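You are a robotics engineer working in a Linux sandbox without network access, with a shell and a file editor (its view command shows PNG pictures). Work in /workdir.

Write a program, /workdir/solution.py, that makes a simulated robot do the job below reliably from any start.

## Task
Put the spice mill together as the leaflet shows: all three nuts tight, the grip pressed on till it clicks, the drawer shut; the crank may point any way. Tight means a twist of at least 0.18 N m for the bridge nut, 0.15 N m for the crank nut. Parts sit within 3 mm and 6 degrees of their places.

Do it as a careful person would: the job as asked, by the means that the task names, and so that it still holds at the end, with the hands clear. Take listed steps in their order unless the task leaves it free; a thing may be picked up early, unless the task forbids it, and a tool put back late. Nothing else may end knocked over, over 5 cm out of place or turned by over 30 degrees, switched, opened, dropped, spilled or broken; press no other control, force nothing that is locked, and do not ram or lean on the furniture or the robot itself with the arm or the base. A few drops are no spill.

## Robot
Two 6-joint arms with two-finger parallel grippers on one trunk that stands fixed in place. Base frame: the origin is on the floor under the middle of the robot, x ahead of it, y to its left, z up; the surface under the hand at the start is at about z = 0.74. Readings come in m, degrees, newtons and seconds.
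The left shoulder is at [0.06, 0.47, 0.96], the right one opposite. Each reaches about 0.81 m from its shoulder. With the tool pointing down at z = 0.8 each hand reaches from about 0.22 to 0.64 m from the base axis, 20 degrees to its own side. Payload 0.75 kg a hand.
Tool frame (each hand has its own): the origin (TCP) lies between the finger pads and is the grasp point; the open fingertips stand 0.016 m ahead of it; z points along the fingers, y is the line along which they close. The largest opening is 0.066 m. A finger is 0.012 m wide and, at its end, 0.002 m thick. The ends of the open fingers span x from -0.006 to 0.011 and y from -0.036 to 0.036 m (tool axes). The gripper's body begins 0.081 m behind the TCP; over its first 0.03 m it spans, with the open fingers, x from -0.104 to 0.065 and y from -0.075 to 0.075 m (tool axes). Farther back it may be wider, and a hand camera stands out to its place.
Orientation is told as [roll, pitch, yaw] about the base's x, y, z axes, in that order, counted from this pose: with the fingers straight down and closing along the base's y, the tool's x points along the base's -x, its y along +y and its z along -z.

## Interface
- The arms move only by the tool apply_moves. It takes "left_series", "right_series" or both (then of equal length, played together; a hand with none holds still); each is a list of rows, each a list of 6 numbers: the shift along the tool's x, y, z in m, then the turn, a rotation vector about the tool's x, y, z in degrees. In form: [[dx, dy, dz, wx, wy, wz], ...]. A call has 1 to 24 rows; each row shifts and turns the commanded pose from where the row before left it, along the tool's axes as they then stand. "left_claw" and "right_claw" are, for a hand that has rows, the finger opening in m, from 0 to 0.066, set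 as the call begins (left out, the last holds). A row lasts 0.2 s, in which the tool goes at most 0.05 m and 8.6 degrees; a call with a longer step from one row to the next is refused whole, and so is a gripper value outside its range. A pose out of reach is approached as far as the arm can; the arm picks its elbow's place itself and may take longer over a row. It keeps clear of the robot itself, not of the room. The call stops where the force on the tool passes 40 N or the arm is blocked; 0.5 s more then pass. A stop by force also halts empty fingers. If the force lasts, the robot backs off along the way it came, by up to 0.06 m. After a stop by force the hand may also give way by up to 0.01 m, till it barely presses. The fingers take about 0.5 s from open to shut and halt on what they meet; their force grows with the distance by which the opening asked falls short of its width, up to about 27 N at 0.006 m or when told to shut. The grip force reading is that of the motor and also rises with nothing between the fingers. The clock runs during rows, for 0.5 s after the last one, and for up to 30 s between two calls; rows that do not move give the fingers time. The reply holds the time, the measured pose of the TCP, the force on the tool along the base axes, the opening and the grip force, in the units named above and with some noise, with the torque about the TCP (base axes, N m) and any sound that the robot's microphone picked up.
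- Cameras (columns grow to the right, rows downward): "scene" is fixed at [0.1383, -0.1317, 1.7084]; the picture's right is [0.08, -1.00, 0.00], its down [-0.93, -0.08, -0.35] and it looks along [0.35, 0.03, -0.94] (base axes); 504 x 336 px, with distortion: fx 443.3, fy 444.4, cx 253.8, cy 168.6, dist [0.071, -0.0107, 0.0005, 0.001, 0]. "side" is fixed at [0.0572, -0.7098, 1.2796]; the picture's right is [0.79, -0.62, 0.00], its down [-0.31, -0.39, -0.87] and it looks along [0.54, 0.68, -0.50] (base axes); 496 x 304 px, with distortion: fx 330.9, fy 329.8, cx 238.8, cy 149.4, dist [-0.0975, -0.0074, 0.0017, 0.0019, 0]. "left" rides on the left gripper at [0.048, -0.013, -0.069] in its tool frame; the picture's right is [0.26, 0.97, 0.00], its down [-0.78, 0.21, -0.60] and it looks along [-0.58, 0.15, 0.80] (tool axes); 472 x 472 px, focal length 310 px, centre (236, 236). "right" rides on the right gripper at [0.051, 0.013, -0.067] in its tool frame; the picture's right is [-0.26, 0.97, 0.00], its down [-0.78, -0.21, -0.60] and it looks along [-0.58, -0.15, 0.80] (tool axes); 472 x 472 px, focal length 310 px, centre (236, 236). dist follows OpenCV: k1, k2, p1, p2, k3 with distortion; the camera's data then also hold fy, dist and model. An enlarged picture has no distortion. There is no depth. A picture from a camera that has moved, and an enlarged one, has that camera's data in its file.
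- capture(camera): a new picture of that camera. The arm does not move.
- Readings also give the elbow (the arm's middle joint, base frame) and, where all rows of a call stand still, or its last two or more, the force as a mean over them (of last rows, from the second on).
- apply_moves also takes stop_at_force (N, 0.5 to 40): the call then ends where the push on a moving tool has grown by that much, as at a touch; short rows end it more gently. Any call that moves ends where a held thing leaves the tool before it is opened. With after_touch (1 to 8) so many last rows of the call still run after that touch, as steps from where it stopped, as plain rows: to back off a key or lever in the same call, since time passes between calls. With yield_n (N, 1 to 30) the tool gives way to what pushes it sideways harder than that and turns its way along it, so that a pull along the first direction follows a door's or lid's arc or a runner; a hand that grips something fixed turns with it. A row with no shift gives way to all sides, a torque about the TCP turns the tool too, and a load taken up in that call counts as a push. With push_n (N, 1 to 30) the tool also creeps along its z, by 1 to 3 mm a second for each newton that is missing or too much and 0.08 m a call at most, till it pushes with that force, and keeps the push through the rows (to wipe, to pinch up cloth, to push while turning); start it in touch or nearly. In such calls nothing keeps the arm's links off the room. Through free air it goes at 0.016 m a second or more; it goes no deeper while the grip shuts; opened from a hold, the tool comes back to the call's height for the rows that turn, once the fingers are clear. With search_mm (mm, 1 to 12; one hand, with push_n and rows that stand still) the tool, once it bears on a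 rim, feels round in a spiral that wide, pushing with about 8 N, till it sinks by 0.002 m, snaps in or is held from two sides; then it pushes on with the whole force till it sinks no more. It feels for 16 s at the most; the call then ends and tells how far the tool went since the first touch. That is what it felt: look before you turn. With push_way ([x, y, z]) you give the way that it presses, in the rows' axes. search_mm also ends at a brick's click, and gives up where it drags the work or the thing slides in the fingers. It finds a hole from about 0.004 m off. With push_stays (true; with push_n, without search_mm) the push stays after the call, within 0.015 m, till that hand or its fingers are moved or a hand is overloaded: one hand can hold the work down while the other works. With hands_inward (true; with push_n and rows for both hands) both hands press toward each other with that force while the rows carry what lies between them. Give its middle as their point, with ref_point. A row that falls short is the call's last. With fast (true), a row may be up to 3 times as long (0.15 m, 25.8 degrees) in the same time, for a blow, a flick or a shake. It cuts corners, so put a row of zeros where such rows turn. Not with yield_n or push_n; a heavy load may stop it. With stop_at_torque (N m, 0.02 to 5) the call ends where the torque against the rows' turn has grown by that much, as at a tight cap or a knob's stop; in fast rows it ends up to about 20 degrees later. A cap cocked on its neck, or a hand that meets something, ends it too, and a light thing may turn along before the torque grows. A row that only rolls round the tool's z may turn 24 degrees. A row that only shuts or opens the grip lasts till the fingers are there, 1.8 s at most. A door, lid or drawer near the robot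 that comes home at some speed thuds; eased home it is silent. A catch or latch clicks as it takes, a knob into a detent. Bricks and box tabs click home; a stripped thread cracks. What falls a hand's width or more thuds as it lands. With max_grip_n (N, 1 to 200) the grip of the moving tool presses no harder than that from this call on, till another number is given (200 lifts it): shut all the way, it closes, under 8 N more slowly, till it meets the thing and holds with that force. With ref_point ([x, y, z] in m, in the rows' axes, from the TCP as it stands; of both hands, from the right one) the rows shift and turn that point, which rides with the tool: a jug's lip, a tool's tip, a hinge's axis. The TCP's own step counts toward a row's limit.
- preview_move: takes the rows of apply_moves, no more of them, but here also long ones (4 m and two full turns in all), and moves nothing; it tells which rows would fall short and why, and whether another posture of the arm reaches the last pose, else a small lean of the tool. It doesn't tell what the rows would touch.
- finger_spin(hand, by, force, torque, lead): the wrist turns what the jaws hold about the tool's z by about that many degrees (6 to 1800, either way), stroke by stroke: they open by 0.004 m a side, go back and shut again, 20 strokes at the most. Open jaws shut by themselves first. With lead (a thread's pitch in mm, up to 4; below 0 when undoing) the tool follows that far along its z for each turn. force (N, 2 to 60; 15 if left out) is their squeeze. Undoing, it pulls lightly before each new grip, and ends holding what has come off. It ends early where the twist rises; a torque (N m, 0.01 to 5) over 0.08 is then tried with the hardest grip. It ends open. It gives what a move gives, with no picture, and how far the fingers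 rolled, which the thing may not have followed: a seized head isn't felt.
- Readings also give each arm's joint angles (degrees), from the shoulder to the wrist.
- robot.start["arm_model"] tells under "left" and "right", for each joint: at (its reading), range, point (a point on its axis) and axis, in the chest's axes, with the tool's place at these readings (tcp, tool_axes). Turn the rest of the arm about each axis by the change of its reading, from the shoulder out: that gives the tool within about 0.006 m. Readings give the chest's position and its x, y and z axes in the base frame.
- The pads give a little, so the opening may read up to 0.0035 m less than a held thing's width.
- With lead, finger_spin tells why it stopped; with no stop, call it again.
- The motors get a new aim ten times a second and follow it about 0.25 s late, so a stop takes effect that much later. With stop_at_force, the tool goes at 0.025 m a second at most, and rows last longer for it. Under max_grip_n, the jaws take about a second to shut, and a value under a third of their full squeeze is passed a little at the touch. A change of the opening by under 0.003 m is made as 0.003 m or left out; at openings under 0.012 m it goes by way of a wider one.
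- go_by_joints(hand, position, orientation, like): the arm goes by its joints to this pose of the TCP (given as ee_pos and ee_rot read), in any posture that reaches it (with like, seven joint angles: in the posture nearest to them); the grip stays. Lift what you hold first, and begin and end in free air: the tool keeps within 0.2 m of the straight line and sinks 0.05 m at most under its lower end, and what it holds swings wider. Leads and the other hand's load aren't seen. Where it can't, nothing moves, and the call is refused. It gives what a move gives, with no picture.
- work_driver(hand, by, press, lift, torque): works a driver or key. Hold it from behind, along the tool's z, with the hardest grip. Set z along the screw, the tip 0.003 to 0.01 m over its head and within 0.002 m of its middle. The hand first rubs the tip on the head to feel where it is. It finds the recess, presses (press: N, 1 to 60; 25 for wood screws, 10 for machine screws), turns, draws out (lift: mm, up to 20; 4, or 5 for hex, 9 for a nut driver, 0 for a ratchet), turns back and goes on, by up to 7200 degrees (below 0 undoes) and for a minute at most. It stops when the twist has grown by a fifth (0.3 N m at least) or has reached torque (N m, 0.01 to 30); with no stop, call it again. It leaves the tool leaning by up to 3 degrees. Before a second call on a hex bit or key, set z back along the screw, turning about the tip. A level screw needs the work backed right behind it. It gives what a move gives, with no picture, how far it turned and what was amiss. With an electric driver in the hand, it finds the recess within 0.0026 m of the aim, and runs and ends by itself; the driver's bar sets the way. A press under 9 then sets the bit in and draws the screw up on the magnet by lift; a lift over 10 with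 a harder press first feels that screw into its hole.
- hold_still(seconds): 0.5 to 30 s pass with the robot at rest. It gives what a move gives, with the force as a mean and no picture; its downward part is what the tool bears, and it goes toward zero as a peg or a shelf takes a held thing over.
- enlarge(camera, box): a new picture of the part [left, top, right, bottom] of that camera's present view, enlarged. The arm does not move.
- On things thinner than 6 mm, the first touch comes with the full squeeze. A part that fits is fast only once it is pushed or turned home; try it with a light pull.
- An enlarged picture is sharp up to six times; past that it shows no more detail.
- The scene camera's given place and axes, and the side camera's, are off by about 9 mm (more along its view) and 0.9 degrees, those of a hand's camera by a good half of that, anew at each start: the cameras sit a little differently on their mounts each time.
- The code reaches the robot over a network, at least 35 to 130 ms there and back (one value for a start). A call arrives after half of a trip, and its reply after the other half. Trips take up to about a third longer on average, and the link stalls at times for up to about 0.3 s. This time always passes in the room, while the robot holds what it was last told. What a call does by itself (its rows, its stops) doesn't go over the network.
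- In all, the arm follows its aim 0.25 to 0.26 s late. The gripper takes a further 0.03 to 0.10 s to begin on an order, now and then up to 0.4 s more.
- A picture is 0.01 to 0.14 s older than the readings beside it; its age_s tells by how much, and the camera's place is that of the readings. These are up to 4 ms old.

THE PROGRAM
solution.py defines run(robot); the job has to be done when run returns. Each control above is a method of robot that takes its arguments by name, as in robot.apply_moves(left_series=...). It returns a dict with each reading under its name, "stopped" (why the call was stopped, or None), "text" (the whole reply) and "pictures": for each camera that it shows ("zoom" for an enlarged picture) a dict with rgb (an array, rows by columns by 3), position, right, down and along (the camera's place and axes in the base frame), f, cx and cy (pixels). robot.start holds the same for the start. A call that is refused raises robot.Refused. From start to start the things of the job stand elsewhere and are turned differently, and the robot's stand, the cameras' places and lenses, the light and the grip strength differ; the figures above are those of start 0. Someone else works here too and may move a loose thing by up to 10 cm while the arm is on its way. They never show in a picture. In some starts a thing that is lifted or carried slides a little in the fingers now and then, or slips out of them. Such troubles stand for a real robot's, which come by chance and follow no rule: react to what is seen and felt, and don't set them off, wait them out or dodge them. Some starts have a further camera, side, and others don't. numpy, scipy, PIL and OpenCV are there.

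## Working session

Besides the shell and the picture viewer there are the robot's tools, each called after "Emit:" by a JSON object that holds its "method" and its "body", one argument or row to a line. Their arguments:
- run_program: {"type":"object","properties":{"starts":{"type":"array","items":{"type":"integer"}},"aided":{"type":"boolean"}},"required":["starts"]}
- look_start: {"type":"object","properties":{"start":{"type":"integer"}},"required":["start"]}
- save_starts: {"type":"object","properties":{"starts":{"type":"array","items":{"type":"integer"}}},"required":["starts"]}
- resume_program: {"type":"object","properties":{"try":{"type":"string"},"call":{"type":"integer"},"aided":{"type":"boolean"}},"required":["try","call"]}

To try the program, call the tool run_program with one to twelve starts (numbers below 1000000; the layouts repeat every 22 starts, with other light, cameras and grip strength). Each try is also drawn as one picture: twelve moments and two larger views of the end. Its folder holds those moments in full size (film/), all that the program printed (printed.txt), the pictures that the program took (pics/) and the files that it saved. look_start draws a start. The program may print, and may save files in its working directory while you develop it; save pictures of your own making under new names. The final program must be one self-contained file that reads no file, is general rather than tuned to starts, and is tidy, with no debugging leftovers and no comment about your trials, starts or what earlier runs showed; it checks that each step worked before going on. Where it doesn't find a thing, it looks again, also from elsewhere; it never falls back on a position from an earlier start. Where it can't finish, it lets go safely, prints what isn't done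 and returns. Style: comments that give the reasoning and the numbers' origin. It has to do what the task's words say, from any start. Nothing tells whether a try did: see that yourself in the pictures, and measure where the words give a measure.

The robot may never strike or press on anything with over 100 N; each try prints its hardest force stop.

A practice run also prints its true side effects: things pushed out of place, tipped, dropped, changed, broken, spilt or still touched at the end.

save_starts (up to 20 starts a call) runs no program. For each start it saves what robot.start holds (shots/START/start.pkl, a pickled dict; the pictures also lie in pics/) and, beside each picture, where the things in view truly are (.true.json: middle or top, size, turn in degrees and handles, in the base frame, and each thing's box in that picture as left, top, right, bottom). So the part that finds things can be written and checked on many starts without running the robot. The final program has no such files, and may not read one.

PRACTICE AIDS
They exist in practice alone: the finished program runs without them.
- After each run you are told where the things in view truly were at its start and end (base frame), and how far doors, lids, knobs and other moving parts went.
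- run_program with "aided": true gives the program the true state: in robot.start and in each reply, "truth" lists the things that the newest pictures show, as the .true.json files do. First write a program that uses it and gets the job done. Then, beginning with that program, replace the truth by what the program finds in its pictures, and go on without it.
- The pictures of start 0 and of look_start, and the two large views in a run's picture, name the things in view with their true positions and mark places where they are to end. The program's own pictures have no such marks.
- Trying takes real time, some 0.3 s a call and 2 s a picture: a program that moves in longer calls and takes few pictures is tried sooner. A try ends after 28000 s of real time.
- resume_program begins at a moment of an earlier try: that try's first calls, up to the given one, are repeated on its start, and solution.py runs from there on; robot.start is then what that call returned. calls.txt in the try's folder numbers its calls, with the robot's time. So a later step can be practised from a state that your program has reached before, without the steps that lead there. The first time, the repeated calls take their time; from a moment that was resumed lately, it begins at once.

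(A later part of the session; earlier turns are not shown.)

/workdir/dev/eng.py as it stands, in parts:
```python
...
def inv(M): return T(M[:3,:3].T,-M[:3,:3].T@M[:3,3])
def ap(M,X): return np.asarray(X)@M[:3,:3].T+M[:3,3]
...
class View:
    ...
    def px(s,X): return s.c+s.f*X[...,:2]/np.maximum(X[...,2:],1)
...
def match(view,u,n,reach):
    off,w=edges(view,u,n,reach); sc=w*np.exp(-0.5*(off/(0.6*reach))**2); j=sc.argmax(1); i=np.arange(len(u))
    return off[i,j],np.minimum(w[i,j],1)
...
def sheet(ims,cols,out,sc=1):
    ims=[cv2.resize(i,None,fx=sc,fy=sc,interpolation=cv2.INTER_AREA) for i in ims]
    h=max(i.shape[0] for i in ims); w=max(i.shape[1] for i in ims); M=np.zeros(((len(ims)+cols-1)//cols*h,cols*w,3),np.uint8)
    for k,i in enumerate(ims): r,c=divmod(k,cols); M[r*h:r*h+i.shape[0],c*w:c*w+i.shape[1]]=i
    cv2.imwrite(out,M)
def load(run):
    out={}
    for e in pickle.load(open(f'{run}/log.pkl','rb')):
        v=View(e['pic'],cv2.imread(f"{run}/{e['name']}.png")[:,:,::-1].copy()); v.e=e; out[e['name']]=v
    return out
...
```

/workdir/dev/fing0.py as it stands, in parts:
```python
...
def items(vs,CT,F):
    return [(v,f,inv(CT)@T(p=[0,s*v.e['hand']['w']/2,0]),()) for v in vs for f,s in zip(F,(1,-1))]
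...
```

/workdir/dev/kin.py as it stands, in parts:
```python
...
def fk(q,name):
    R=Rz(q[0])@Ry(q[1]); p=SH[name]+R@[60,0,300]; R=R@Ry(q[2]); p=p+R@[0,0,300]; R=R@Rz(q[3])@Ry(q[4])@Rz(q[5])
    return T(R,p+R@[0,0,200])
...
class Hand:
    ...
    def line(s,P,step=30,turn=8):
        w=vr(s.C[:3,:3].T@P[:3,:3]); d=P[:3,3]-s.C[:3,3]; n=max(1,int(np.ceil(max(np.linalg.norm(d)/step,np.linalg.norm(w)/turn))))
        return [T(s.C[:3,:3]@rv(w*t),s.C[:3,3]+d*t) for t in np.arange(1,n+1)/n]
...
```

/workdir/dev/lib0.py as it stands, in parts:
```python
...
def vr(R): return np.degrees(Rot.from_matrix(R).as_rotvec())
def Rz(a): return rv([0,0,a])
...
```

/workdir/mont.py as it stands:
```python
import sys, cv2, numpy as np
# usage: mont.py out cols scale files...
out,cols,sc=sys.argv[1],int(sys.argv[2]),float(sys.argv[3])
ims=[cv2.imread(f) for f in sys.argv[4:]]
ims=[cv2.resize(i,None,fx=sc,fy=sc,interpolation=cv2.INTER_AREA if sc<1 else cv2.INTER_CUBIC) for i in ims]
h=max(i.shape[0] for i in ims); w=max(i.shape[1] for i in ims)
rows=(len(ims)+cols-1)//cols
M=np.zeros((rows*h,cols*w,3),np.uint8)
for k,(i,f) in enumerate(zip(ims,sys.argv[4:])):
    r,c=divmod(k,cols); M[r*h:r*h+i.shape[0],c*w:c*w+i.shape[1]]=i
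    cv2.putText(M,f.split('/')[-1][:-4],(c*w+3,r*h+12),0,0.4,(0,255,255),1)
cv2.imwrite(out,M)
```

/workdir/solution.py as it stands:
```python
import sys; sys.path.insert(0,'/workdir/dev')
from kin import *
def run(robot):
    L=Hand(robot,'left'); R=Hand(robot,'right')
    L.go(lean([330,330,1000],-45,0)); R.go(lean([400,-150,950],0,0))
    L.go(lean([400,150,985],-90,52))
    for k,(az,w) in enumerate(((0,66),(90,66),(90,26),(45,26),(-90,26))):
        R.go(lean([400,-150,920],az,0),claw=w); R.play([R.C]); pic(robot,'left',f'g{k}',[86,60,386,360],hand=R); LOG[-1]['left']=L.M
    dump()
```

```bash
cd /workdir && python mont.py /tmp/g.png 3 1 runs/009_start4/g0.png runs/009_start4/g1.png runs/009_start4/g2.png runs/009_start4/g3.png runs/009_start4/g4.png && cat dev/fing0.py dev/fing1.py dev/ba1.py dev/kfit1.py dev/parts0.py
```

```text
import sys; sys.path.insert(0,'/workdir/dev')
from eng import *
from functools import lru_cache
D=dict(z0=16,xa0=6,xb0=-6,i0=0,o0=2,xa1=24,xb1=-22,ia1=3,ib1=3,oa1=14,ob1=14)
K=list(D); nd=len(K)
@lru_cache(100)
def fingers(v):
    d=type('d',(),dict(zip(K,v))); out=[]
    tip=np.array([[d.xa0,d.i0,d.z0],[d.xa0,d.o0,d.z0],[d.xb0,d.o0,d.z0],[d.xb0,d.i0,d.z0]])
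    root=np.array([[d.xa1,d.ia1,-35],[d.xa1,d.oa1,-35],[d.xb1,d.ob1,-35],[d.xb1,d.ib1,-35]])
    L=np.array([root,tip,np.tile(tip.mean(0),(4,1))])
    return [Body([('k',L)]),Body([('k',(L*[1,-1,1])[:,::-1])])]
sets=[]
for run in ('008_start4','008_start1','008_start6'):
    V=load('runs/'+run)
    for n in ('left','right'):
        vs=[V[f'{n}_f{w}'] for w in (66,45,26)]; CT=inv(vs[0].e['hand']['M'])@vs[0].T; sets.append((vs,CT))
def items(vs,CT,F):
    return [(v,f,inv(CT)@T(p=[0,s*v.e['hand']['w']/2,0]),()) for v in vs for f,s in zip(F,(1,-1))]
F=fingers(tuple(D.values())); x0=np.r_[list(D.values()),np.zeros(6*len(sets))]
for i,(vs,CT) in enumerate(sets):
    print([v.e['hand']['w'] for v in vs])
def scene(x):
    F=fingers(tuple(x[:nd])); return sum([items(vs,CT@dT(x[nd+6*i:]),F) for i,(vs,CT) in enumerate(sets)],[])
if __name__=='__main__':
    sig=np.r_[[0.01,3,3,0.01,1,10,10,5,5,10,10],np.tile([3,3,3,.4,.4,.4],len(sets))]
    x,C,q=fit(scene,x0,lambda x:(x-x0)/sig*5,(50,40,30,25,20,15,12,10),verbose=True)
    x,C,q=fit(scene,x,lambda x:(x-x0)/sig,(8,6,5,4,3,2,2),verbose=True)
    print({k:float(round(v,2)) for k,v in zip(K,x)}); print(x[nd:].reshape(-1,6).round(2))
    ims=draw(scene(x)); sheet(ims[:6],3,'/tmp/m.png',0.55)
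import sys; sys.path.insert(0,'/workdir/dev')
from fing0 import *
D.update(xa0=7.53,xb0=-2.89,o0=0.2,xa1=17.16,xb1=-20.85,ia1=24.7,ib1=5,oa1=24.8)
for i in range(20):
    s=pickle.load(open(f'shots/{i}/start.pkl','rb'))
    for n in ('left','right'):
        v=View(s['pictures'][n],s['pictures'][n]['rgb']); v.e=dict(hand=dict(w=s[n+'_gripper_width']*1e3)); sets.append(([v],inv(T(Rof(s[n+'_ee_rot']),np.array(s[n+'_ee_pos'])*1e3))@v.T))
F=fingers(tuple(D.values())); out=[]
for vs,CT in sets:
    x,C,q=fit(lambda x:items(vs,CT@dT(x),F),np.zeros(6),lambda x:x/[1,1,2,.1,.1,.1],(50,40,30,25,20,15,12,10))
    x,C,q=fit(lambda x:items(vs,CT@dT(x),F),x,lambda x:x/[3,3,6,.4,.4,.4],(8,6,4,3,2,2))
    out.append(np.r_[(CT@dT(x))[:3,3],CT[:3,3],CT[:3,:3]@x[3:],q])
out=np.array(out); np.set_printoptions(precision=2,suppress=True,linewidth=200)
print(out[:12]); print(out[::2].mean(0),out[1::2].mean(0),out[::2].std(0),out[:,-1].min(),sep='\n')
pickle.dump([CT@dT(np.zeros(6)) for vs,CT in sets[:6]],open('/tmp/ct.pkl','wb'))
import sys; sys.path.insert(0,'/workdir/dev')
from eng import *
from functools import lru_cache
V=load('runs/005_start0'); g0,cams=pickle.load(open('/tmp/ba0.pkl','rb'))
D=dict(top=70,tx0=-50,tx1=50,ty=60,tr=6,tth=16,bx0=-81,bx1=50,by=64,br=6,bth=8,rec=21.5,hexr=7,hexh=3,sr=3,tip=59,cx=42,cy=44,oy=29,oz=42,scx=-73,scy=56,dep=10)
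K=list(D)
@lru_cache(200)
def mill(v):
    d=type('d',(),dict(zip(K,v)))
    L=[('w',prism(rrect(d.tx0,d.tx1,-d.ty,d.ty,d.tr),d.top-d.tth,d.top)),('w',prism(rrect(d.bx0,d.bx1,-d.by,d.by,d.br),0,d.bth)),
       ('w',prism(rrect(-d.cx,d.cx,d.oy,d.cy),d.bth,d.oz)),('w',prism(rrect(-d.cx,d.cx,-d.cy,-d.oy),d.bth,d.oz)),('w',prism(rrect(-d.cx,d.cx,-d.cy,d.cy),d.oz,d.top-d.tth))]
    rims=[at(circle(d.rec,48),d.top)]
    for y in (-48,48):
        L+=[('b',prism(circle(d.hexr,6,(0,y)),d.top,d.top+d.hexh)),('s',lathe([(d.sr,d.top+d.hexh),(d.sr,d.top+d.tip-1),(d.sr-0.9,d.top+d.tip),(0,d.top+d.tip)],24,(0,y)))]
        rims.append(at(circle(3.5,24,(d.scx,np.sign(y)*d.scy)),d.bth+0.5))
    return Body(L,rims)
W=T(Rz(g0[9]),[g0[7]*1e3,g0[8]*1e3,740]); names=list(cams)
M0=[inv(T(cams[n][1],cams[n][0]*1e3))@W for n in names]
nd=len(K); x=np.r_[list(D.values()),np.zeros(6*len(names))]; x0=x.copy()
def scene(x):
    b=mill(tuple(x[:nd])); return [(V[n],b,M0[i]@T(p=[0,0,70])@dT(x[nd+6*i:])@T(p=[0,0,-70]),()) for i,n in enumerate(names)]
sig=np.r_[np.full(nd,5.),np.full(6*len(names),5.)]
if __name__=='__main__':
    x,C,q=fit(scene,x,lambda x:(x-x0)/sig,(16,12,10,8,6,5,4,3,2,2),verbose=True)
    print({k:round(v,2) for k,v in zip(K,x)})
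    sheet(draw(scene(x)),3,'/tmp/m.png',0.55)
import sys; sys.path.insert(0,'/workdir/dev')
from kin import *
from scipy.optimize import least_squares
np.set_printoptions(precision=2,suppress=True,linewidth=200)
K=pickle.load(open('dev/kdata.pkl','rb')); LAY=pickle.load(open('dev/layouts.pkl','rb'))
def grav(q):
    # gravity moments about each joint, arbitrary masses (kg, m)
    R=np.eye(3); p=np.zeros(3); P=[];A=[]
    for j,(ax,l) in enumerate((((0,0,1),(0,0,0)),((0,1,0),(60,0,300)),((0,1,0),(0,0,200)),((0,0,1),(0,0,100)),((0,1,0),(0,0,100)),((0,0,1),(0,0,100)))):
        P.append(p); A.append(R@ax); R=R@rv(np.array(ax)*q[j]); p=p+R@l
    m=[(P[1]+P[2])/2,P[3],P[5]+R@[-10,0,0]]; ms=[0.8,0.6,0.9]; first=[1,2,5]
    return np.array([sum(np.cross((c-P[j])/1e3,[0,0,-9.8*k])@A[j] for c,k,f in zip(m,ms,first) if f>=j) for j in range(6)])
def run(st,terms,show=False):
    def model(x,l,n):
        q=l['q']; d=x[:6].copy(); g=l.setdefault('g',grav(q))
        if 'flex' in terms: d+=x[6:12]*g
        if 'sign' in terms: d+=x[12:18]*np.tanh(g/0.05)
        if 'scale' in terms: d+=x[18:24]*(q-l['qm'])/50
        if 'lag' in terms: d+=x[30:36]*(ik(l['C'],n)-q)
        if 'dir' in terms: d+=x[36:42]*l['dir']
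        M=fk(q+d,n)
        return M@dT(x[24:30]) if 'tool' in terms else M
    N=42
    for n in ('left','right'):
        L=K[st,n]; qm=np.mean([l['q'] for l in L],0)
        for i,l in enumerate(L): l['qm']=qm; l['dir']=np.sign(l['q']-L[i-1]['q'])*(i>0)
    def res(x):
        W=T(Rz(x[2]),[*(x[:2]+LAY[st]['mill'][:2]),740+x[3]]); r=[]
        for i,n in enumerate(('left','right')):
            for l in K[st,n]:
                A=model(x[4+N*i:],l,n); B=W@l['TM']; Dm=B@inv(A); c=W[:3,3]+[0,0,70]
                r.append(np.r_[ap(Dm,c)-c,vr(Dm[:3,:3])*5,])
        return np.r_[np.ravel(r),x[4:]*0.2,x[:4]*[.05,.05,.5,1]]
    s=least_squares(res,np.zeros(4+2*N)); r=s.fun[:44*6].reshape(-1,6)/[1,1,1,5,5,5]
    print(st,terms,'rms',np.sqrt((r**2).mean(0)),'W',s.x[:4])
    if show:
        for i in range(2): print(s.x[4+N*i:4+N*(i+1)].reshape(-1,6)[[k for k,t in enumerate(('off','flex','sign','scale','tool','lag','dir')) if k==0 or t in terms]])
    return r
if __name__=='__main__':
  for st in (4,1):
    run(st,(),True); run(st,('flex',)); run(st,('flex','tool')); run(st,('flex','tool','dir'),True); run(st,('flex','tool','sign')); run(st,('flex','tool','scale'));run(st,('flex','tool','lag'))
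import sys; sys.path.insert(0,'/workdir/dev')
from eng import *
from functools import lru_cache
V=load('runs/006_start0')
TR={}
import json
for t in json.load(open('shots/0/pics/000_scene.true.json'))['things']: TR.setdefault(t['name'],t)
def star(r0,r1,n=48,ph=0):
    a=np.arange(n)*2*np.pi/n; r=(r0+r1)/2+(r0-r1)/2*np.cos(6*a+ph); return np.c_[r*np.cos(a),r*np.sin(a)]
def pose(name,dy=0,off=(0,0,0)):
    t=TR[name]; return T(Rz(t['yaw']+dy),[t['centre'][0]*1e3,t['centre'][1]*1e3,740])@T(p=off)
def run(D,build,W,names,fixed=(),out='/tmp/m.png',rot=4,cols=3):
    K=list(D); nd=len(K)
    @lru_cache(100)
    def body(v): return build(type('d',(),dict(zip(K,v))))
    b=body(tuple(D.values())); c=(b.V.min(0)+b.V.max(0))/2
    M0=[coarse(V[n],b,inv(V[n].T)@W,150,3,scales=(0.88,0.91,0.94,0.97,1,1.03,1.06,1.09,1.12) if n[0]=='z' else (1,)) for n in names]
    def scene(x):
        b=body(tuple(x[:nd])); return [(V[n],b,M0[i]@T(p=c)@dT(x[nd+6*i:])@T(p=-c),()) for i,n in enumerate(names)]
    x0=np.r_[list(D.values()),np.zeros(6*len(names))]
    ps=np.concatenate([[8,8,8,rot,rot,rot] if n[0]=='z' else [4,4,4,.5,.5,rot] for n in names])
    x,C,q=fit(scene,x0,lambda x:(x-x0)/np.r_[[0.01 if k in fixed else 0.3 for k in K],ps/8],(24,16,12,10),gap=4)
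    x,C,q=fit(scene,x,lambda x:(x-x0)/np.r_[[0.01 if k in fixed else 1.5 for k in K],ps/4],(12,10,8,6,5,4,3,2,2),gap=4)
    print(q,{k:float(round(v,2)) for k,v in zip(K,x)})
    ims=draw(scene(x)); return ims
ims=[]
which=sys.argv[1:]
if 'grip' in which:
    zs=[0,3,6,9,12,15,18,21,24,27,30,32]; rs=[8,8,8.3,9.3,10.5,11.8,12.8,13.4,13.3,12,9,5.5]
    D={f'r{z}':r for z,r in zip(zs,rs)}; D['h']=33
    def b(d): return Body([('w',lathe([(0,0)]+[(getattr(d,f'r{z}'),z) for z in zs]+[(0,d.h)]))])
    W=T(Rz(-90)@Ry(75),[470,-332,752])@T(p=[0,0,-16.5])
    ims+=run(D,b,W,['z_grip0','z_grip1','z_grip2','scene_crank_grip','side_crank_grip'],('h','r24'),rot=10)
if 'crank' in which:
    D=dict(hr=11,hh=12,aw=7,az0=0,az=9,ax=79,px=72,pr=3,ph=25,hole=3.5,ar=6)
    def b(d): return Body([('r',prism(circle(d.hr),0,d.hh)),('r',prism(rrect(8,d.ax,-d.aw,d.aw,d.ar),d.az0,d.az)),('s',prism(circle(d.pr,24,(d.px,0)),d.az,d.ph))],[at(circle(d.hole,24),d.hh)])
    ims+=run(D,b,pose('mill crank',0,(-34,0,0)),['z_crank0','z_crank1','scene_mill_crank','side_mill_crank'],('ax','az0'))
if 'bridge' in which:
    D=dict(l=60,w=12,r=10,h=14,hx=48,h1=3.5,h0=5.5)
    def b(d): return Body([('k',prism(rrect(-d.l,d.l,-d.w,d.w,d.r,6),0,d.h))],[at(circle(r,24,(x,0)),d.h) for r,x in ((d.h1,d.hx),(d.h1,-d.hx),(d.h0,0))])
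    ims+=run(D,b,pose('mill bridge'),['z_bridge0','scene_mill_bridge','side_mill_bridge'],('hx',))
if 'cnut' in which:
    D=dict(r0=12.5,r1=10.5,h=18,hc=15,t0=10,t1=8.5,zb=0)
    def b(d): return Body([('k',np.array([at(star(0,0),d.zb),at(star(d.r0,d.r1),d.zb),at(star(d.r0,d.r1),d.hc),at(star(d.t0,d.t1),d.h),at(star(0,0),d.h)]))])
    ims+=run(D,b,pose('crank nut'),['z_cnut0','z_cnut1','scene_crank_nut','side_crank_nut'],('r0','h'))
if 'bnut' in which:
    D=dict(r=13,z0=4,h=16,hole=3.5,rb=7)
    def b(d): return Body([('b',lathe([(0,0),(d.rb,0),(d.rb,d.z0),(d.r,d.z0),(d.r,d.h),(0,d.h)]))],[at(circle(d.hole,24),d.h)])
    ims+=run(D,b,pose('bridge nut'),['z_bnut0','scene_bridge_nut','side_bridge_nut'],('r','h'))
if 'hopper' in which:
    zs=[0,5,10,13,16,20,24,28,31,34]; rs=[25,25,24.5,24.5,26.5,29,31,32.5,33.3,34]
    D={f'r{z}':r for z,r in zip(zs,rs)}; D.update(ri=31.5,rh=19,zh=10,h=34)
    def b(d): return Body([('c',lathe([(d.rh,d.zh),(21.5,0)]+[(getattr(d,f'r{z}'),z if z<34 else d.h) for z in zs]+[(d.ri,d.h),(26,20),(d.rh,d.zh)],48))])
    ims+=run(D,b,pose('copper hopper'),['z_hopper0','z_hopper1','scene_copper_hopper','side_copper_hopper'],('r34',))
if 'ring' in which:
    D=dict(r=21,h=26,ri=17,rb=15)
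    def b(d): return Body([('s',lathe([(d.rb,0),(d.r,0),(d.r,d.h),(d.ri,d.h),(d.rb,0)],48))])
    ims+=run(D,b,pose('ring burr'),['z_ring0','scene_ring_burr','side_ring_burr'],('r',))
if 'spindle' in which:
    D=dict(cz=18,cr=13,cr1=7,cz1=38,sr=5,sz=100,tr=3,tz=124,bw=35,bh=18,br=6,cz0=20)
    def b(d): return Body([('w',prism(rrect(-d.bw,d.bw,-d.bw,d.bw,d.br),0,d.bh)),('s',lathe([(0,d.cz),(d.cr,d.cz),(d.cr,d.cz0),(d.cr1,d.cz1),(d.sr,d.cz1),(d.sr,d.sz),(d.tr,d.sz),(d.tr,d.tz-1),(d.tr-1,d.tz),(0,d.tz)]))])
    ims+=run(D,b,pose('spindle block'),['z_spindle0','v_spindle0','scene_burr_spindle','side_burr_spindle'],('bw','cz'))
if 'drawer' in which:
    D=dict(fw=29,fh=32,y0=-25,ft=6,w=28,h=30,y1=44,wt=4,k0=-44.5,kr=8,kz=16,nr=4.5,kn=-35,fl=4)
    def b(d):
        o=rrect(-d.w,d.w,d.y0+d.ft,d.y1); i=rrect(-d.w+d.wt,d.w-d.wt,d.y0+d.ft,d.y1-d.wt); c=o*0
        kn=ap(T(Rx(90),[0,0,d.kz]),lathe([(d.nr,-d.y0),(d.nr,-d.kn-1),(d.kr,-d.kn+1),(d.kr,-d.k0-3),(d.kr-3,-d.k0),(0,-d.k0)],24))
        return Body([('w',np.array([at(c,0),at(o,0),at(o,d.h),at(i,d.h),at(i,d.fl),at(c,d.fl)])),('w',prism(rrect(-d.fw,d.fw,d.y0,d.y0+d.ft),0,d.fh)),('b',kn)])
    ims+=run(D,b,pose('spice drawer'),['z_drawer0','z_drawer1','scene_spice_drawer','side_spice_drawer'],('fw','y1'))
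sheet(ims,4,'/tmp/m.png',0.42)
```

View /tmp/g.png

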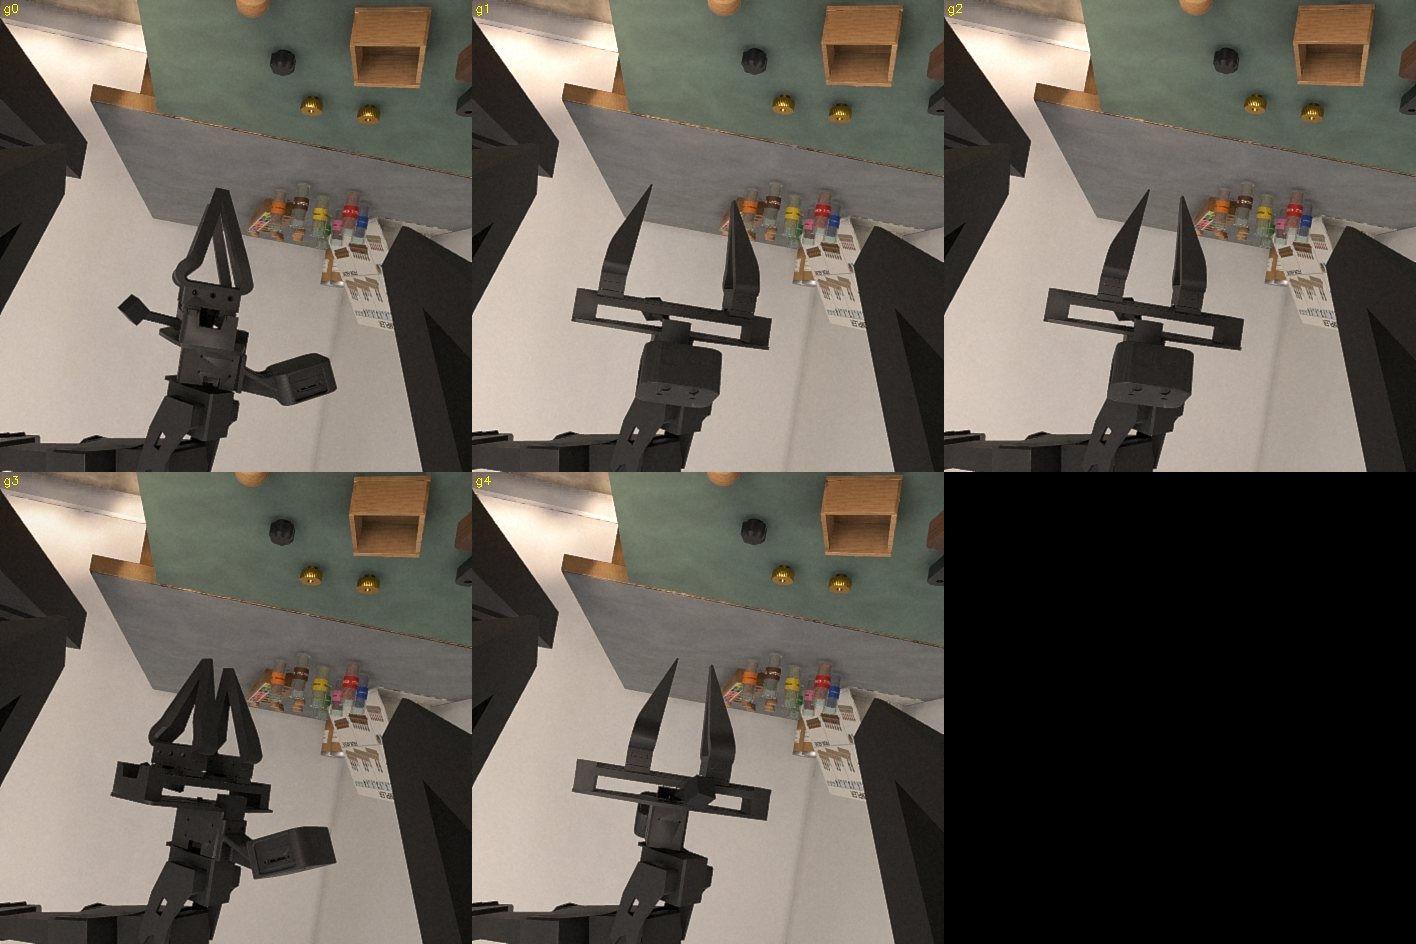

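View /workdir/start0/pics/000_scene.png

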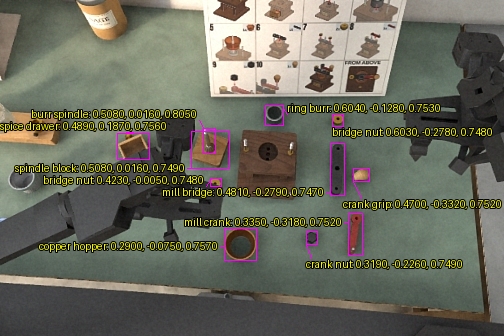

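```bash
cd /workdir && cat > /tmp/grid.py <<'E'
import sys; sys.path.insert(0,'/workdir/dev')
from eng import *
V=load('runs/009_start4')
out=[]
for n,plane,off,tip in (('g0','xz',0,None),('g1','yz',0,None),('g2','yz',0,None)):
    v=V[n]; M=inv(v.T)@v.e['hand']['M']
    print(n,np.round(inv(M)[:3,3]), v.e['hand']['w'])
    # rectify onto the plane
    s=3; a=np.arange(-140,140,1/s); z=np.arange(50,-230,-1/s)
    A,Z=np.meshgrid(a,z)
    X=np.stack([A,0*A,Z],-1) if plane=='xz' else np.stack([0*A,A,Z],-1)
    u=v.px(ap(M,X)).astype(np.float32)
    im=cv2.remap(v.rgb[:,:,::-1].copy(),u[...,0],u[...,1],cv2.INTER_CUBIC)
    im=(255*(im/255.)**0.6).astype(np.uint8)
    for k in range(-140,140,20):
        cv2.line(im,(int((k+140)*s),0),(int((k+140)*s),im.shape[0]),(0,0,255) if k==0 else (0,200,200),1); cv2.putText(im,str(k),(int((k+140)*s)+2,12),0,0.4,(255,0,0))
    for k in range(40,-230,-20):
        cv2.line(im,(0,int((50-k)*s)),(im.shape[1],int((50-k)*s)),(0,0,255) if k==0 else (0,200,200),1); cv2.putText(im,str(k),(2,int((50-k)*s)-2),0,0.4,(255,0,0))
    out.append(im)
sheet(out[:2],2,'/tmp/m.png')
E
python /tmp/grid.py
```

```text
g0 [ 14. 386. -61.] 65.9
g1 [-385.   18.  -67.] 65.9
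g2 [-385.   16.  -67.] 25.9
```

View /tmp/m.png

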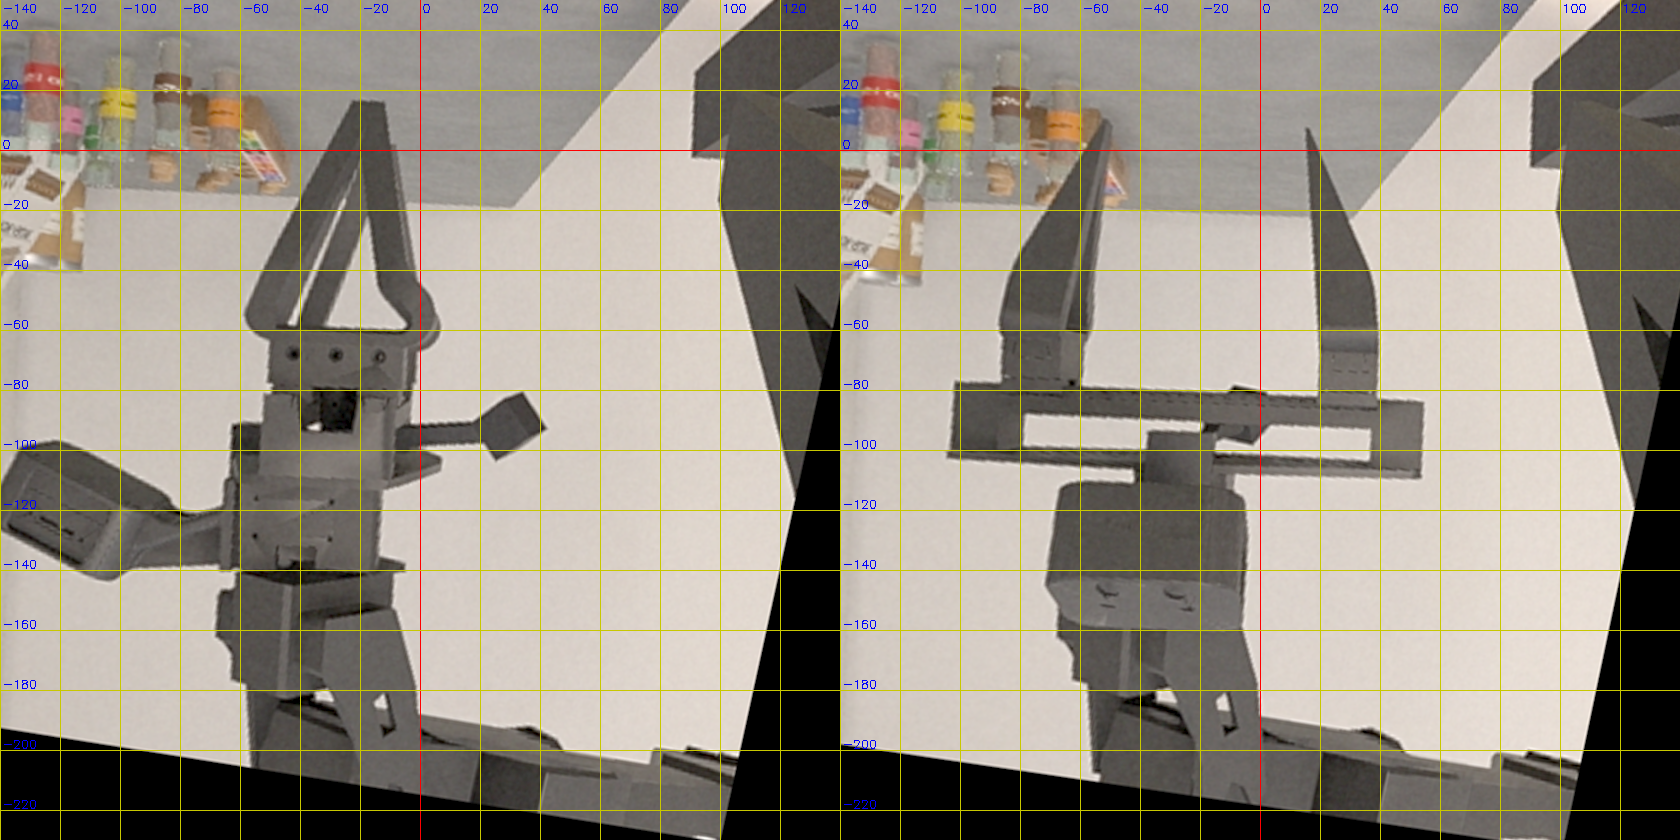

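```bash
cd /workdir
cat runs/007_start4/solution.py; head -c 7000 runs/007_start4/printed.txt; python - <<'E'
import pickle
for i in range(20):
    s=pickle.load(open(f'shots/{i}/start.pkl','rb'))
    print(i,{c:(p['rgb'].shape[:2],round(p['f']),'dist' in p) for c,p in s['pictures'].items()},s['left_ee_pos'],s['right_ee_pos'])
E
```

```text
import sys; sys.path.insert(0,'/workdir/dev')
from kin import *
np.set_printoptions(precision=2,suppress=True,linewidth=200)
def run(robot):
    h=Hand(robot,'right'); print(h.q,h.qr)
    h.go(lean([520,-80,950],40,30)); q0=ik(h.C,'right'); print(q0,h.q,h.qr)
    for j in range(6):
        for d in (2,1.5,1,0.5,0,-0.5,-1,-1.5,-2,-1,0,1,0):
            q=q0.copy(); q[j]+=d; h.play([fk(q,'right')]); print(j,d,h.q-q0,h.f)
    for t in range(5):
        h.take(robot.hold_still(seconds=2)); print('hold',h.q-q0)
[40.37  6.39 91.62  0.   82.77 40.17] [40.3  6.5 91.6  0.  82.7 40.1]
[40.35 31.82 69.73 -0.23 48.45  0.46] [40.38 31.19 70.55 -0.12 48.75  0.41] [40.4 31.3 70.4 -0.2 48.8  0.4]
0 2 [ 1.97 -0.29  0.33  0.15  0.26 -0.13] [-3.  -1.5  0. ]
0 1.5 [ 1.73 -0.17  0.11 -0.15  0.26 -0.05] [-2.  -1.6  1.3]
0 1 [ 0.95 -0.24  0.26  0.43  0.29 -0.5 ] [-2.9 -1.4  0.6]
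0 0.5 [ 0.5  -0.23  0.29  0.07  0.04 -0.3 ] [-1.6 -2.4  0.4]
0 0 [ 0.14 -0.09 -0.04  0.04  0.43 -0.42] [-2.3 -3.   0.7]
0 -0.5 [-0.34 -0.16  0.04  0.09  0.02 -0.19] [-0.6  0.4  0.8]
0 -1 [-0.93 -0.07 -0.08  0.16  0.26 -0.31] [-2.2 -1.6  0.8]
0 -1.5 [-1.4  -0.12  0.04  0.13  0.28 -0.43] [-2.8 -2.2 -1. ]
0 -2 [-1.86 -0.15  0.09  0.37  0.07 -0.39] [-0.5 -0.6  0.8]
0 -1 [-0.94  0.07 -0.36 -0.17  0.49  0.16] [-2.4 -2.2 -0.5]
0 0 [ 0.05  0.04 -0.3  -0.22  0.57  0.27] [-2.  -1.8 -0.3]
0 1 [ 0.82  0.1  -0.42  0.26  0.32 -0.16] [-0.1  0.8  0.5]
0 0 [ 0.24  0.16 -0.62 -0.02  0.86  0.05] [-1.7 -2.1 -1.1]
1 2 [ 0.21  1.69 -0.5   0.01  0.61  0.01] [ 1.  -0.1  1.2]
1 1.5 [ 0.24  1.66 -0.11 -0.15  0.15  0.14] [1.5 1.2 0.5]
1 1 [ 0.19  1.72 -0.29 -0.04  0.77 -0.07] [-0.9 -0.8 -1.1]
1 0.5 [ 0.04  1.67 -0.22  0.18  0.45 -0.35] [ 2.7  1.5 -1. ]
1 0 [ 0.02  1.55 -0.22  0.2   0.37 -0.2 ] [ 3.1  2.4 -0.5]
1 -0.5 [ 0.01  1.31 -0.23  0.34  0.52 -0.3 ] [ 1.3  0.8 -0.8]
1 -1 [-0.    0.89 -0.33  0.07  0.54 -0.31] [ 1.8  0.9 -1.3]
1 -1.5 [ 0.02  0.08 -0.4   0.12  0.52 -0.24] [ 2.3  1.9 -0.2]
1 -2 [-0.02 -0.16 -0.39  0.41  0.55 -0.47] [ 1.8  1.6 -0.9]
1 -1 [ 0.02 -0.17 -0.03 -0.08 -0.   -0.01] [ 0.8  1.9 -0.7]
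1 0 [ 0.   -0.2   0.03 -0.07 -0.04 -0.04] [-0.4 -0.7 -0.3]
1 1 [-0.04  0.91 -0.1  -0.1   0.08 -0.14] [-1.9 -1.7  0.1]
1 0 [-0.09  0.96 -0.36  0.27  0.4  -0.34] [-0.7 -0.9 -0.5]
2 2 [-0.12  0.95  0.81  0.35  0.64 -0.5 ] [1.9 2.5 1.3]
2 1.5 [-0.12  0.92  0.97  0.27  0.81 -0.54] [-0.4 -0.8 -0.6]
2 1 [-0.12  0.95  0.58  0.01  0.86 -0.37] [ 0.5  0.3 -1. ]
2 0.5 [-0.14  0.98  0.03  0.24  0.89 -0.28] [ 0.1 -1.  -0.5]
2 0 [-0.11  0.89 -0.06  0.02  0.67 -0.2 ] [-0.8 -0.4 -1.2]
2 -0.5 [-0.08  0.88 -0.28  0.13  0.2  -0.07] [1.7 1.8 0.8]
2 -1 [-0.12  0.82 -0.44 -0.12  0.03 -0.11] [ 1.1  1.  -0.6]
2 -1.5 [-0.09  0.79 -0.86 -0.14  0.27 -0.08] [ 2.4  1.3 -1.2]
2 -2 [-0.11  0.77 -1.58 -0.06  0.41 -0.06] [-0.4  0.5 -1.3]
2 -1 [-0.1   0.82 -1.39 -0.2   0.27  0.04] [ 1.   0.4 -0.3]
2 0 [ 0.    0.77 -0.37 -0.2   0.11  0.22] [ 1.5  1.9 -0.8]
2 1 [ 0.03  0.86  0.48 -0.34  0.06  0.35] [2.8 1.8 0.4]
2 0 [ 0.01  0.82  0.04 -0.13  0.24  0.27] [-0.4 -0.3 -1.1]
3 2 [-0.01  0.79 -0.21  1.83  0.5  -0.07] [ 0.4  1.4 -0.7]
3 1.5 [-0.01  0.77 -0.21  1.77  0.51 -0.12] [-1.   0.  -1.3]
3 1 [ 0.02  0.75 -0.21  1.07  0.54  0.02] [-0.9 -1.2 -0.1]
3 0.5 [ 0.04  0.74 -0.19  0.32  0.44  0.09] [-0.6  0.2 -0.7]
3 0 [-0.    0.74 -0.23  0.34  0.48 -0.14] [-0.7 -0.5 -1.2]
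3 -0.5 [ 0.03  0.72 -0.22 -0.35  0.5  -0.01] [-0.8  0.  -1.9]
3 -1 [ 0.03  0.74 -0.35 -1.02  0.61  0.08] [ 0.7  1.4 -0.2]
3 -1.5 [ 0.    0.75 -0.39 -0.93  0.64 -0.09] [ 0.4 -0.5 -0.5]
3 -2 [-0.03  0.76 -0.38 -1.79  0.61 -0.16] [-0.6 -1.5 -0.7]
3 -1 [-0.02  0.74 -0.37 -1.12  0.52 -0.24] [-1.5  0.3 -0.1]
3 0 [-0.04  0.69 -0.29 -0.44  0.3  -0.  ] [1.8 2.1 0.3]
3 1 [ 0.02  0.71 -0.31  1.    0.39 -0.2 ] [ 0.1  0.  -0.4]
3 0 [-0.03  0.67 -0.29  0.56  0.42 -0.4 ] [ 0.1 -1.3 -1.4]
4 2 [-0.02  0.71 -0.44  0.02  2.13 -0.38] [ 0.3  0.4 -0.8]
4 1.5 [-0.02  0.72 -0.41 -0.04  1.79 -0.08] [ 2.2  1.7 -0.3]
4 1 [-0.02  0.71 -0.38  0.09  1.57 -0.17] [ 0.   0.1 -0.7]
4 0.5 [-0.02  0.72 -0.44  0.22  0.92 -0.25] [1.1 1.3 0.9]
4 0 [-0.03  0.66 -0.32  0.16  0.75 -0.31] [-0.9 -1.1 -0.5]
4 -0.5 [-0.05  0.61 -0.3   0.37  0.19 -0.37] [0.5 1.2 0.1]
4 -1 [-0.03  0.63 -0.17  0.16 -0.56 -0.31] [1.2 0.8 0.5]
4 -1.5 [-0.05  0.62 -0.05  0.44 -1.37 -0.51] [ 2.5  3.  -0.1]
4 -2 [-0.03  0.64 -0.1   0.22 -1.34 -0.43] [-0.6 -0.6  0.4]
4 -1 [-0.02  0.7  -0.2  -0.41 -1.29  0.43] [2.  2.4 0.7]
4 0 [-0.01  0.65  0.1  -0.26 -0.35 -0.01] [ 2.1  2.5 -0.1]
4 1 [-0.02  0.59  0.24 -0.04  0.87 -0.07] [1.3 0.5 0. ]
4 0 [ 0.02  0.59  0.17 -0.    0.24  0.02] [ 1.2  1.6 -0.4]
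5 2 [-0.03  0.59  0.19 -0.01  0.01  1.47] [ 1.1  1.3 -0.3]
5 1.5 [-0.03  0.58  0.18 -0.01  0.03  1.47] [1.3 1.3 0. ]
5 1 [-0.03  0.58  0.16 -0.02  0.06  0.95] [-1.  -0.2 -0.4]
5 0.5 [-0.04  0.59  0.11  0.04  0.1   0.47] [-1.4 -1.4 -1. ]
5 0 [-0.03  0.53  0.18  0.02 -0.01 -0.03] [ 1.1  1.2 -0.2]
5 -0.5 [-0.02  0.52  0.19  0.01 -0.11 -0.37] [1.1 0.8 1. ]
5 -1 [-0.04  0.62 -0.2   0.15  0.57 -1.  ] [-1.4 -1.5  0.2]
5 -1.5 [-0.03  0.56 -0.08 -0.    0.4  -1.42] [-0.5  0.   0.1]
5 -2 [-0.02  0.58 -0.14 -0.02  0.44 -1.93] [-0.5 -0.6  0.8]
5 -1 [-0.01  0.6  -0.19 -0.08  0.48 -1.44] [-0.4  0.4  0.5]
5 0 [-0.03  0.54 -0.08  0.15  0.13 -0.65] [2.  1.4 0.5]
5 1 [-0.01  0.58 -0.19 -0.11  0.41  0.76] [-0.2 -0.9 -0.2]
5 0 [-0.06  0.54 -0.1   0.04  0.06  0.1 ] [1.8 1.7 0.9]
hold [-0.06  0.51 -0.05  0.04  0.04  0.1 ]
hold [-0.07  0.5  -0.02  0.05  0.03  0.08]
hold [-0.07  0.47  0.03  0.05  0.01  0.08]
hold [-0.05  0.47  0.03 -0.03  0.01  0.24]
hold [-0.06  0.45  0.04 -0.02  0.01  0.23]
0 {'scene': ((336, 504), 443, True), 'right': ((472, 472), 310, False), 'left': ((472, 472), 310, False), 'side': ((304, 496), 331, True)} [0.2873, 0.0134, 1.0349] [0.3834, -0.3664, 1.1177]
1 {'scene': ((336, 504), 443, True), 'right': ((472, 472), 310, False), 'left': ((472, 472), 310, False), 'side': ((304, 496), 390, True)} [0.2667, 0.1118, 1.0828] [0.36, -0.2118, 1.0435]
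2 {'scene': ((336, 504), 379, True), 'right': ((472, 472), 310, False), 'left': ((472, 472), 310, False), 'side': ((304, 496), 390, True)} [0.2755, 0.0871, 1.0608] [0.3732, -0.2575, 1.0656]
3 {'scene': ((336, 504), 384, True), 'right': ((472, 472), 310, False), 'left': ((472, 472), 310, False), 'side': ((304, 496), 337, True)} [0.3511, 0.0233, 1.0072] [0.2939, -0.1963, 1.114]
4 {'scene': ((336, 504), 396, True), 'right': ((472, 472), 310, False), 'left': ((472, 472), 310, False), 'side': ((304, 496), 350, True)} [0.3446, 0.0729, 1.0076] [0.3551, -0.2191, 1.0097]
5 {'scene': ((336, 504), 395, True), 'right': ((472, 472), 310, False), 'left': ((472, 472), 310, False), 'side': ((304, 496), 368, True)} [0.3206, 0.1477, 1.0087] [0.3374, -0.1029, 1.0446]
6 {'scene': ((336, 504), 329, True), 'right': ((472, 472), 310, False), 'left': ((472, 472), 310, False), 'side': ((304, 496), 332, True)} [0.3093, 0.1717, 1.1112] [0.3456, -0.0677, 1.0074]
7 {'scene': ((336, 504), 443, True), 'right': ((472, 472), 310, False), 'left': ((472, 472), 310, False), 'side': ((304, 496), 336, True)} [0.3147, 0.1597, 1.0695] [0.3224, -0.1438, 1.0543]
8 {'scene': ((336, 504), 348, True), 'right': ((472, 472), 310, False), 'left': ((472, 472), 310, False), 'side': ((304, 496), 390, True)} [0.2756, 0.0874, 1.0871] [0.3471, -0.2319, 1.0485]
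9 {'scene': ((336, 504), 327, True), 'right': ((472, 472), 310, False), 'left': ((472, 472), 310, False), 'side': ((304, 496), 349, True)} [0.3313, 0.1206, 1.0089] [0.2705, -0.1006, 1.0649]
10 {'scene': ((336, 504), 361, True), 'right': ((472, 472), 310, False), 'left': ((472, 472), 310, False), 'side': ((304, 496), 367, True)} [0.3271, 0.1322, 1.0087] [0.306, -0.1759, 1.0887]
11 {'scene': ((336, 504), 349, True), 'right': ((472, 472), 310, False), 'left': ((472, 472), 310, False), 'side': ((304, 496), 356, True)} [0.2838, 0.051, 1.0486] [0.3727, -0.1871, 1.0094]
12 {'scene': ((336, 504), 325, True), 'right': ((472, 472), 310, False), 'left': ((472, 472), 310, False), 'side': ((304, 496), 390, True)} [0.33, 0.1259, 1.0412] [0.2946, -0.1961, 1.1282]
13 {'scene': ((336, 504), 395, True), 'right': ((472, 472), 310, False), 'left': ((472, 472), 310, False), 'side': ((304, 496), 390, True)} [0.2853, 0.0414, 1.0573] [0.3039, -0.18, 1.1064]
14 {'scene': ((336, 504), 443, True), 'right': ((472, 472), 310, False), 'left': ((472, 472), 310, False), 'side': ((304, 496), 341, True)} [0.3331, 0.1155, 1.0084] [0.3375, -0.101, 1.0079]
15 {'scene': ((336, 504), 403, True), 'right': ((472, 472), 310, False), 'left': ((472, 472), 310, False), 'side': ((304, 496), 380, True)} [0.3357, 0.1067, 1.0079] [0.3108, -0.1676, 1.0476]
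16 {'scene': ((336, 504), 358, True), 'right': ((472, 472), 310, False), 'left': ((472, 472), 310, False), 'side': ((304, 496), 358, True)} [0.2613, 0.1242, 1.082] [0.3604, -0.2109, 1.0524]
17 {'scene': ((336, 504), 374, True), 'right': ((472, 472), 310, False), 'left': ((472, 472), 310, False), 'side': ((304, 496), 320, True)} [0.3328, 0.1181, 1.0307] [0.3246, -0.1376, 1.0089]
18 {'scene': ((336, 504), 371, True), 'right': ((472, 472), 310, False), 'left': ((472, 472), 310, False), 'side': ((304, 496), 348, True)} [0.2862, 0.0346, 1.0793] [0.3084, -0.1729, 1.1099]
19 {'scene': ((336, 504), 443, True), 'right': ((472, 472), 310, False), 'left': ((472, 472), 310, False), 'side': ((304, 496), 311, True)} [0.2639, 0.1178, 1.0725] [0.3329, -0.1149, 1.0084]
```

```bash
cd /workdir && cat > /tmp/a.py <<'E'
import sys,re; sys.path.insert(0,'/workdir/dev')
from kin import *
np.set_printoptions(precision=2,suppress=True,linewidth=200)
q0=np.array([40.35,31.82,69.73,-0.23,48.45,0.46])
for l in open('runs/007_start4/printed.txt').read().split('\n')[2:]:
    m=re.match(r'(\d) (\S+) \[(.*?)\]',l)
    if not m: continue
    j=int(m[1]); d=float(m[2]); dq=np.array(m[3].split(),float); q=q0.copy(); q[j]+=d
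    A=fk(q,'right'); B=fk(q0+dq,'right'); 
    if j in (0,3,4,5): print(j,d,Rz(-40)@(B[:3,3]-A[:3,3]),Rz(-40)@vr(B[:3,:3]@A[:3,:3].T))
E
python /tmp/a.py; sed -n 1,30p runs/007_start4/calls.txt
```

```text
0 2.0 [-2.08 -0.01  0.33] [0.07 0.3  0.05]
0 1.5 [-1.27  1.98  0.58] [-0.18  0.19  0.3 ]
0 1.0 [-1.91  0.56  0.23] [0.17 0.31 0.3 ]
0 0.5 [-1.27  0.16  0.36] [-0.08  0.1   0.25]
0 0.0 [-1.13  1.57  0.47] [-0.17  0.3   0.49]
0 -0.5 [-0.19  1.92  1.37] [-0.01 -0.1   0.31]
0 -1.0 [-0.44  1.16  0.83] [0.   0.11 0.31]
0 -1.5 [-0.96  1.41  0.5 ] [-0.08  0.2   0.45]
0 -2.0 [-0.49  2.45  0.84] [0.17 0.01 0.4 ]
0 -1.0 [-0.03  0.18  0.89] [-0.09  0.2  -0.05]
0 0.0 [-0.51 -0.06  0.65] [-0.08  0.31 -0.14]
0 1.0 [ 0.75 -1.2   1.28] [ 0.17  0.   -0.09]
0 0.0 [-0.13  2.46  1.08] [0.  0.4 0.2]
3 2.0 [-0.84 -0.52 -7.74] [-0.2   1.08  0.1 ]
3 1.5 [-0.87  0.63 -7.52] [0.2  1.07 0.05]
3 1.0 [-0.96  0.41 -7.38] [ 0.07  1.08 -0.  ]
3 0.5 [-0.73 -0.05 -7.24] [-0.14  0.99 -0.  ]
3 0.0 [-0.69  0.89 -7.04] [0.26 0.99 0.05]
3 -0.5 [-0.79  0.69 -6.93] [0.13 1.   0.  ]
3 -1.0 [-0.59  0.23 -6.44] [ 0.01  1.   -0.05]
3 -1.5 [-0.53  1.46 -6.36] [ 0.5   1.   -0.05]
3 -2.0 [-0.48  0.18 -6.46] [0.12 0.99 0.04]
3 -1.0 [-0.23 -0.55 -6.14] [-0.24  0.89  0.2 ]
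3 0.0 [ 0.13 -1.58 -5.79] [-0.44  0.7   0.05]
3 1.0 [-0.08  0.22 -6.02] [-0.1   0.79  0.2 ]
3 0.0 [-0.24  1.15 -5.79] [0.35 0.8  0.2 ]
4 2.0 [ 1.23 -0.15 -4.64] [-0.16  0.4   0.31]
4 1.5 [ 0.62 -0.32 -5.22] [-0.08  0.6   0.06]
4 1.0 [-0.36  0.02 -5.8 ] [0.   0.9  0.11]
4 0.5 [ 0.36  0.37 -5.27] [0.09 0.7  0.15]
4 0.0 [-1.12  0.09 -6.04] [-0.    1.09  0.21]
4 -0.5 [-0.99  0.43 -5.57] [0.17 1.   0.19]
4 -1.0 [-0.76  0.09 -6.27] [-0.01  0.9   0.2 ]
4 -1.5 [-0.3   0.59 -6.46] [0.16 0.7  0.3 ]
4 -2.0 [-1.68  0.23 -7.3 ] [-0.02  1.2   0.29]
4 -1.0 [ 1.56 -1.25 -5.5 ] [-0.18  0.21 -0.3 ]
4 0.0 [ 0.5  -0.77 -6.92] [-0.26  0.4   0.05]
4 1.0 [-0.76 -0.32 -7.59] [-0.08  0.7   0.05]
4 0.0 [-1.57  0.2  -7.78] [0. 1. 0.]
5 2.0 [-0.95 -0.35 -7.52] [-0.28  0.79  0.43]
5 1.5 [-0.97 -0.35 -7.38] [-0.03  0.79 -0.  ]
5 1.0 [-0.98 -0.37 -7.3 ] [-0.05  0.8   0.02]
5 0.5 [-0.89 -0.32 -7.13] [ 0.02  0.8  -0.02]
5 0.0 [-0.83 -0.27 -6.79] [ 0.    0.7  -0.01]
5 -0.5 [-0.57 -0.19 -6.58] [ 0.07  0.6  -0.13]
5 -1.0 [-1.05 -0.04 -6.13] [ 0.14  0.99 -0.07]
5 -1.5 [-1.01 -0.33 -6.03] [ 0.03  0.88 -0.1 ]
5 -2.0 [-0.89 -0.27 -5.9 ] [ 0.01  0.88 -0.08]
5 -1.0 [-0.81 -0.33 -5.84] [-0.3   0.89  0.39]
5 0.0 [-0.19  0.07 -5.36] [-0.18  0.59  0.5 ]
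5 1.0 [-0.59 -0.4  -5.51] [-0.23  0.8   0.22]
5 0.0 [ 0.11 -0.53 -5.1 ] [ 0.09  0.5  -0.16]
1 2.2 s apply_moves
2 3.0 s apply_moves
3 3.7 s apply_moves
4 4.5 s apply_moves
5 5.3 s apply_moves
6 6.0 s apply_moves
7 6.8 s apply_moves
8 7.6 s apply_moves
9 8.3 s apply_moves
10 9.1 s apply_moves
11 9.9 s apply_moves
12 10.7 s apply_moves
13 11.4 s apply_moves
14 12.2 s apply_moves
15 13.0 s apply_moves
16 13.7 s apply_moves
17 14.5 s apply_moves
18 15.3 s apply_moves
19 16.1 s apply_moves
20 16.8 s apply_moves
21 17.6 s apply_moves
22 18.4 s apply_moves
23 19.1 s apply_moves
24 19.9 s apply_moves
25 20.7 s apply_moves
26 21.4 s apply_moves
27 22.2 s apply_moves
28 23.0 s apply_moves
29 23.8 s apply_moves
30 24.5 s apply_moves
```

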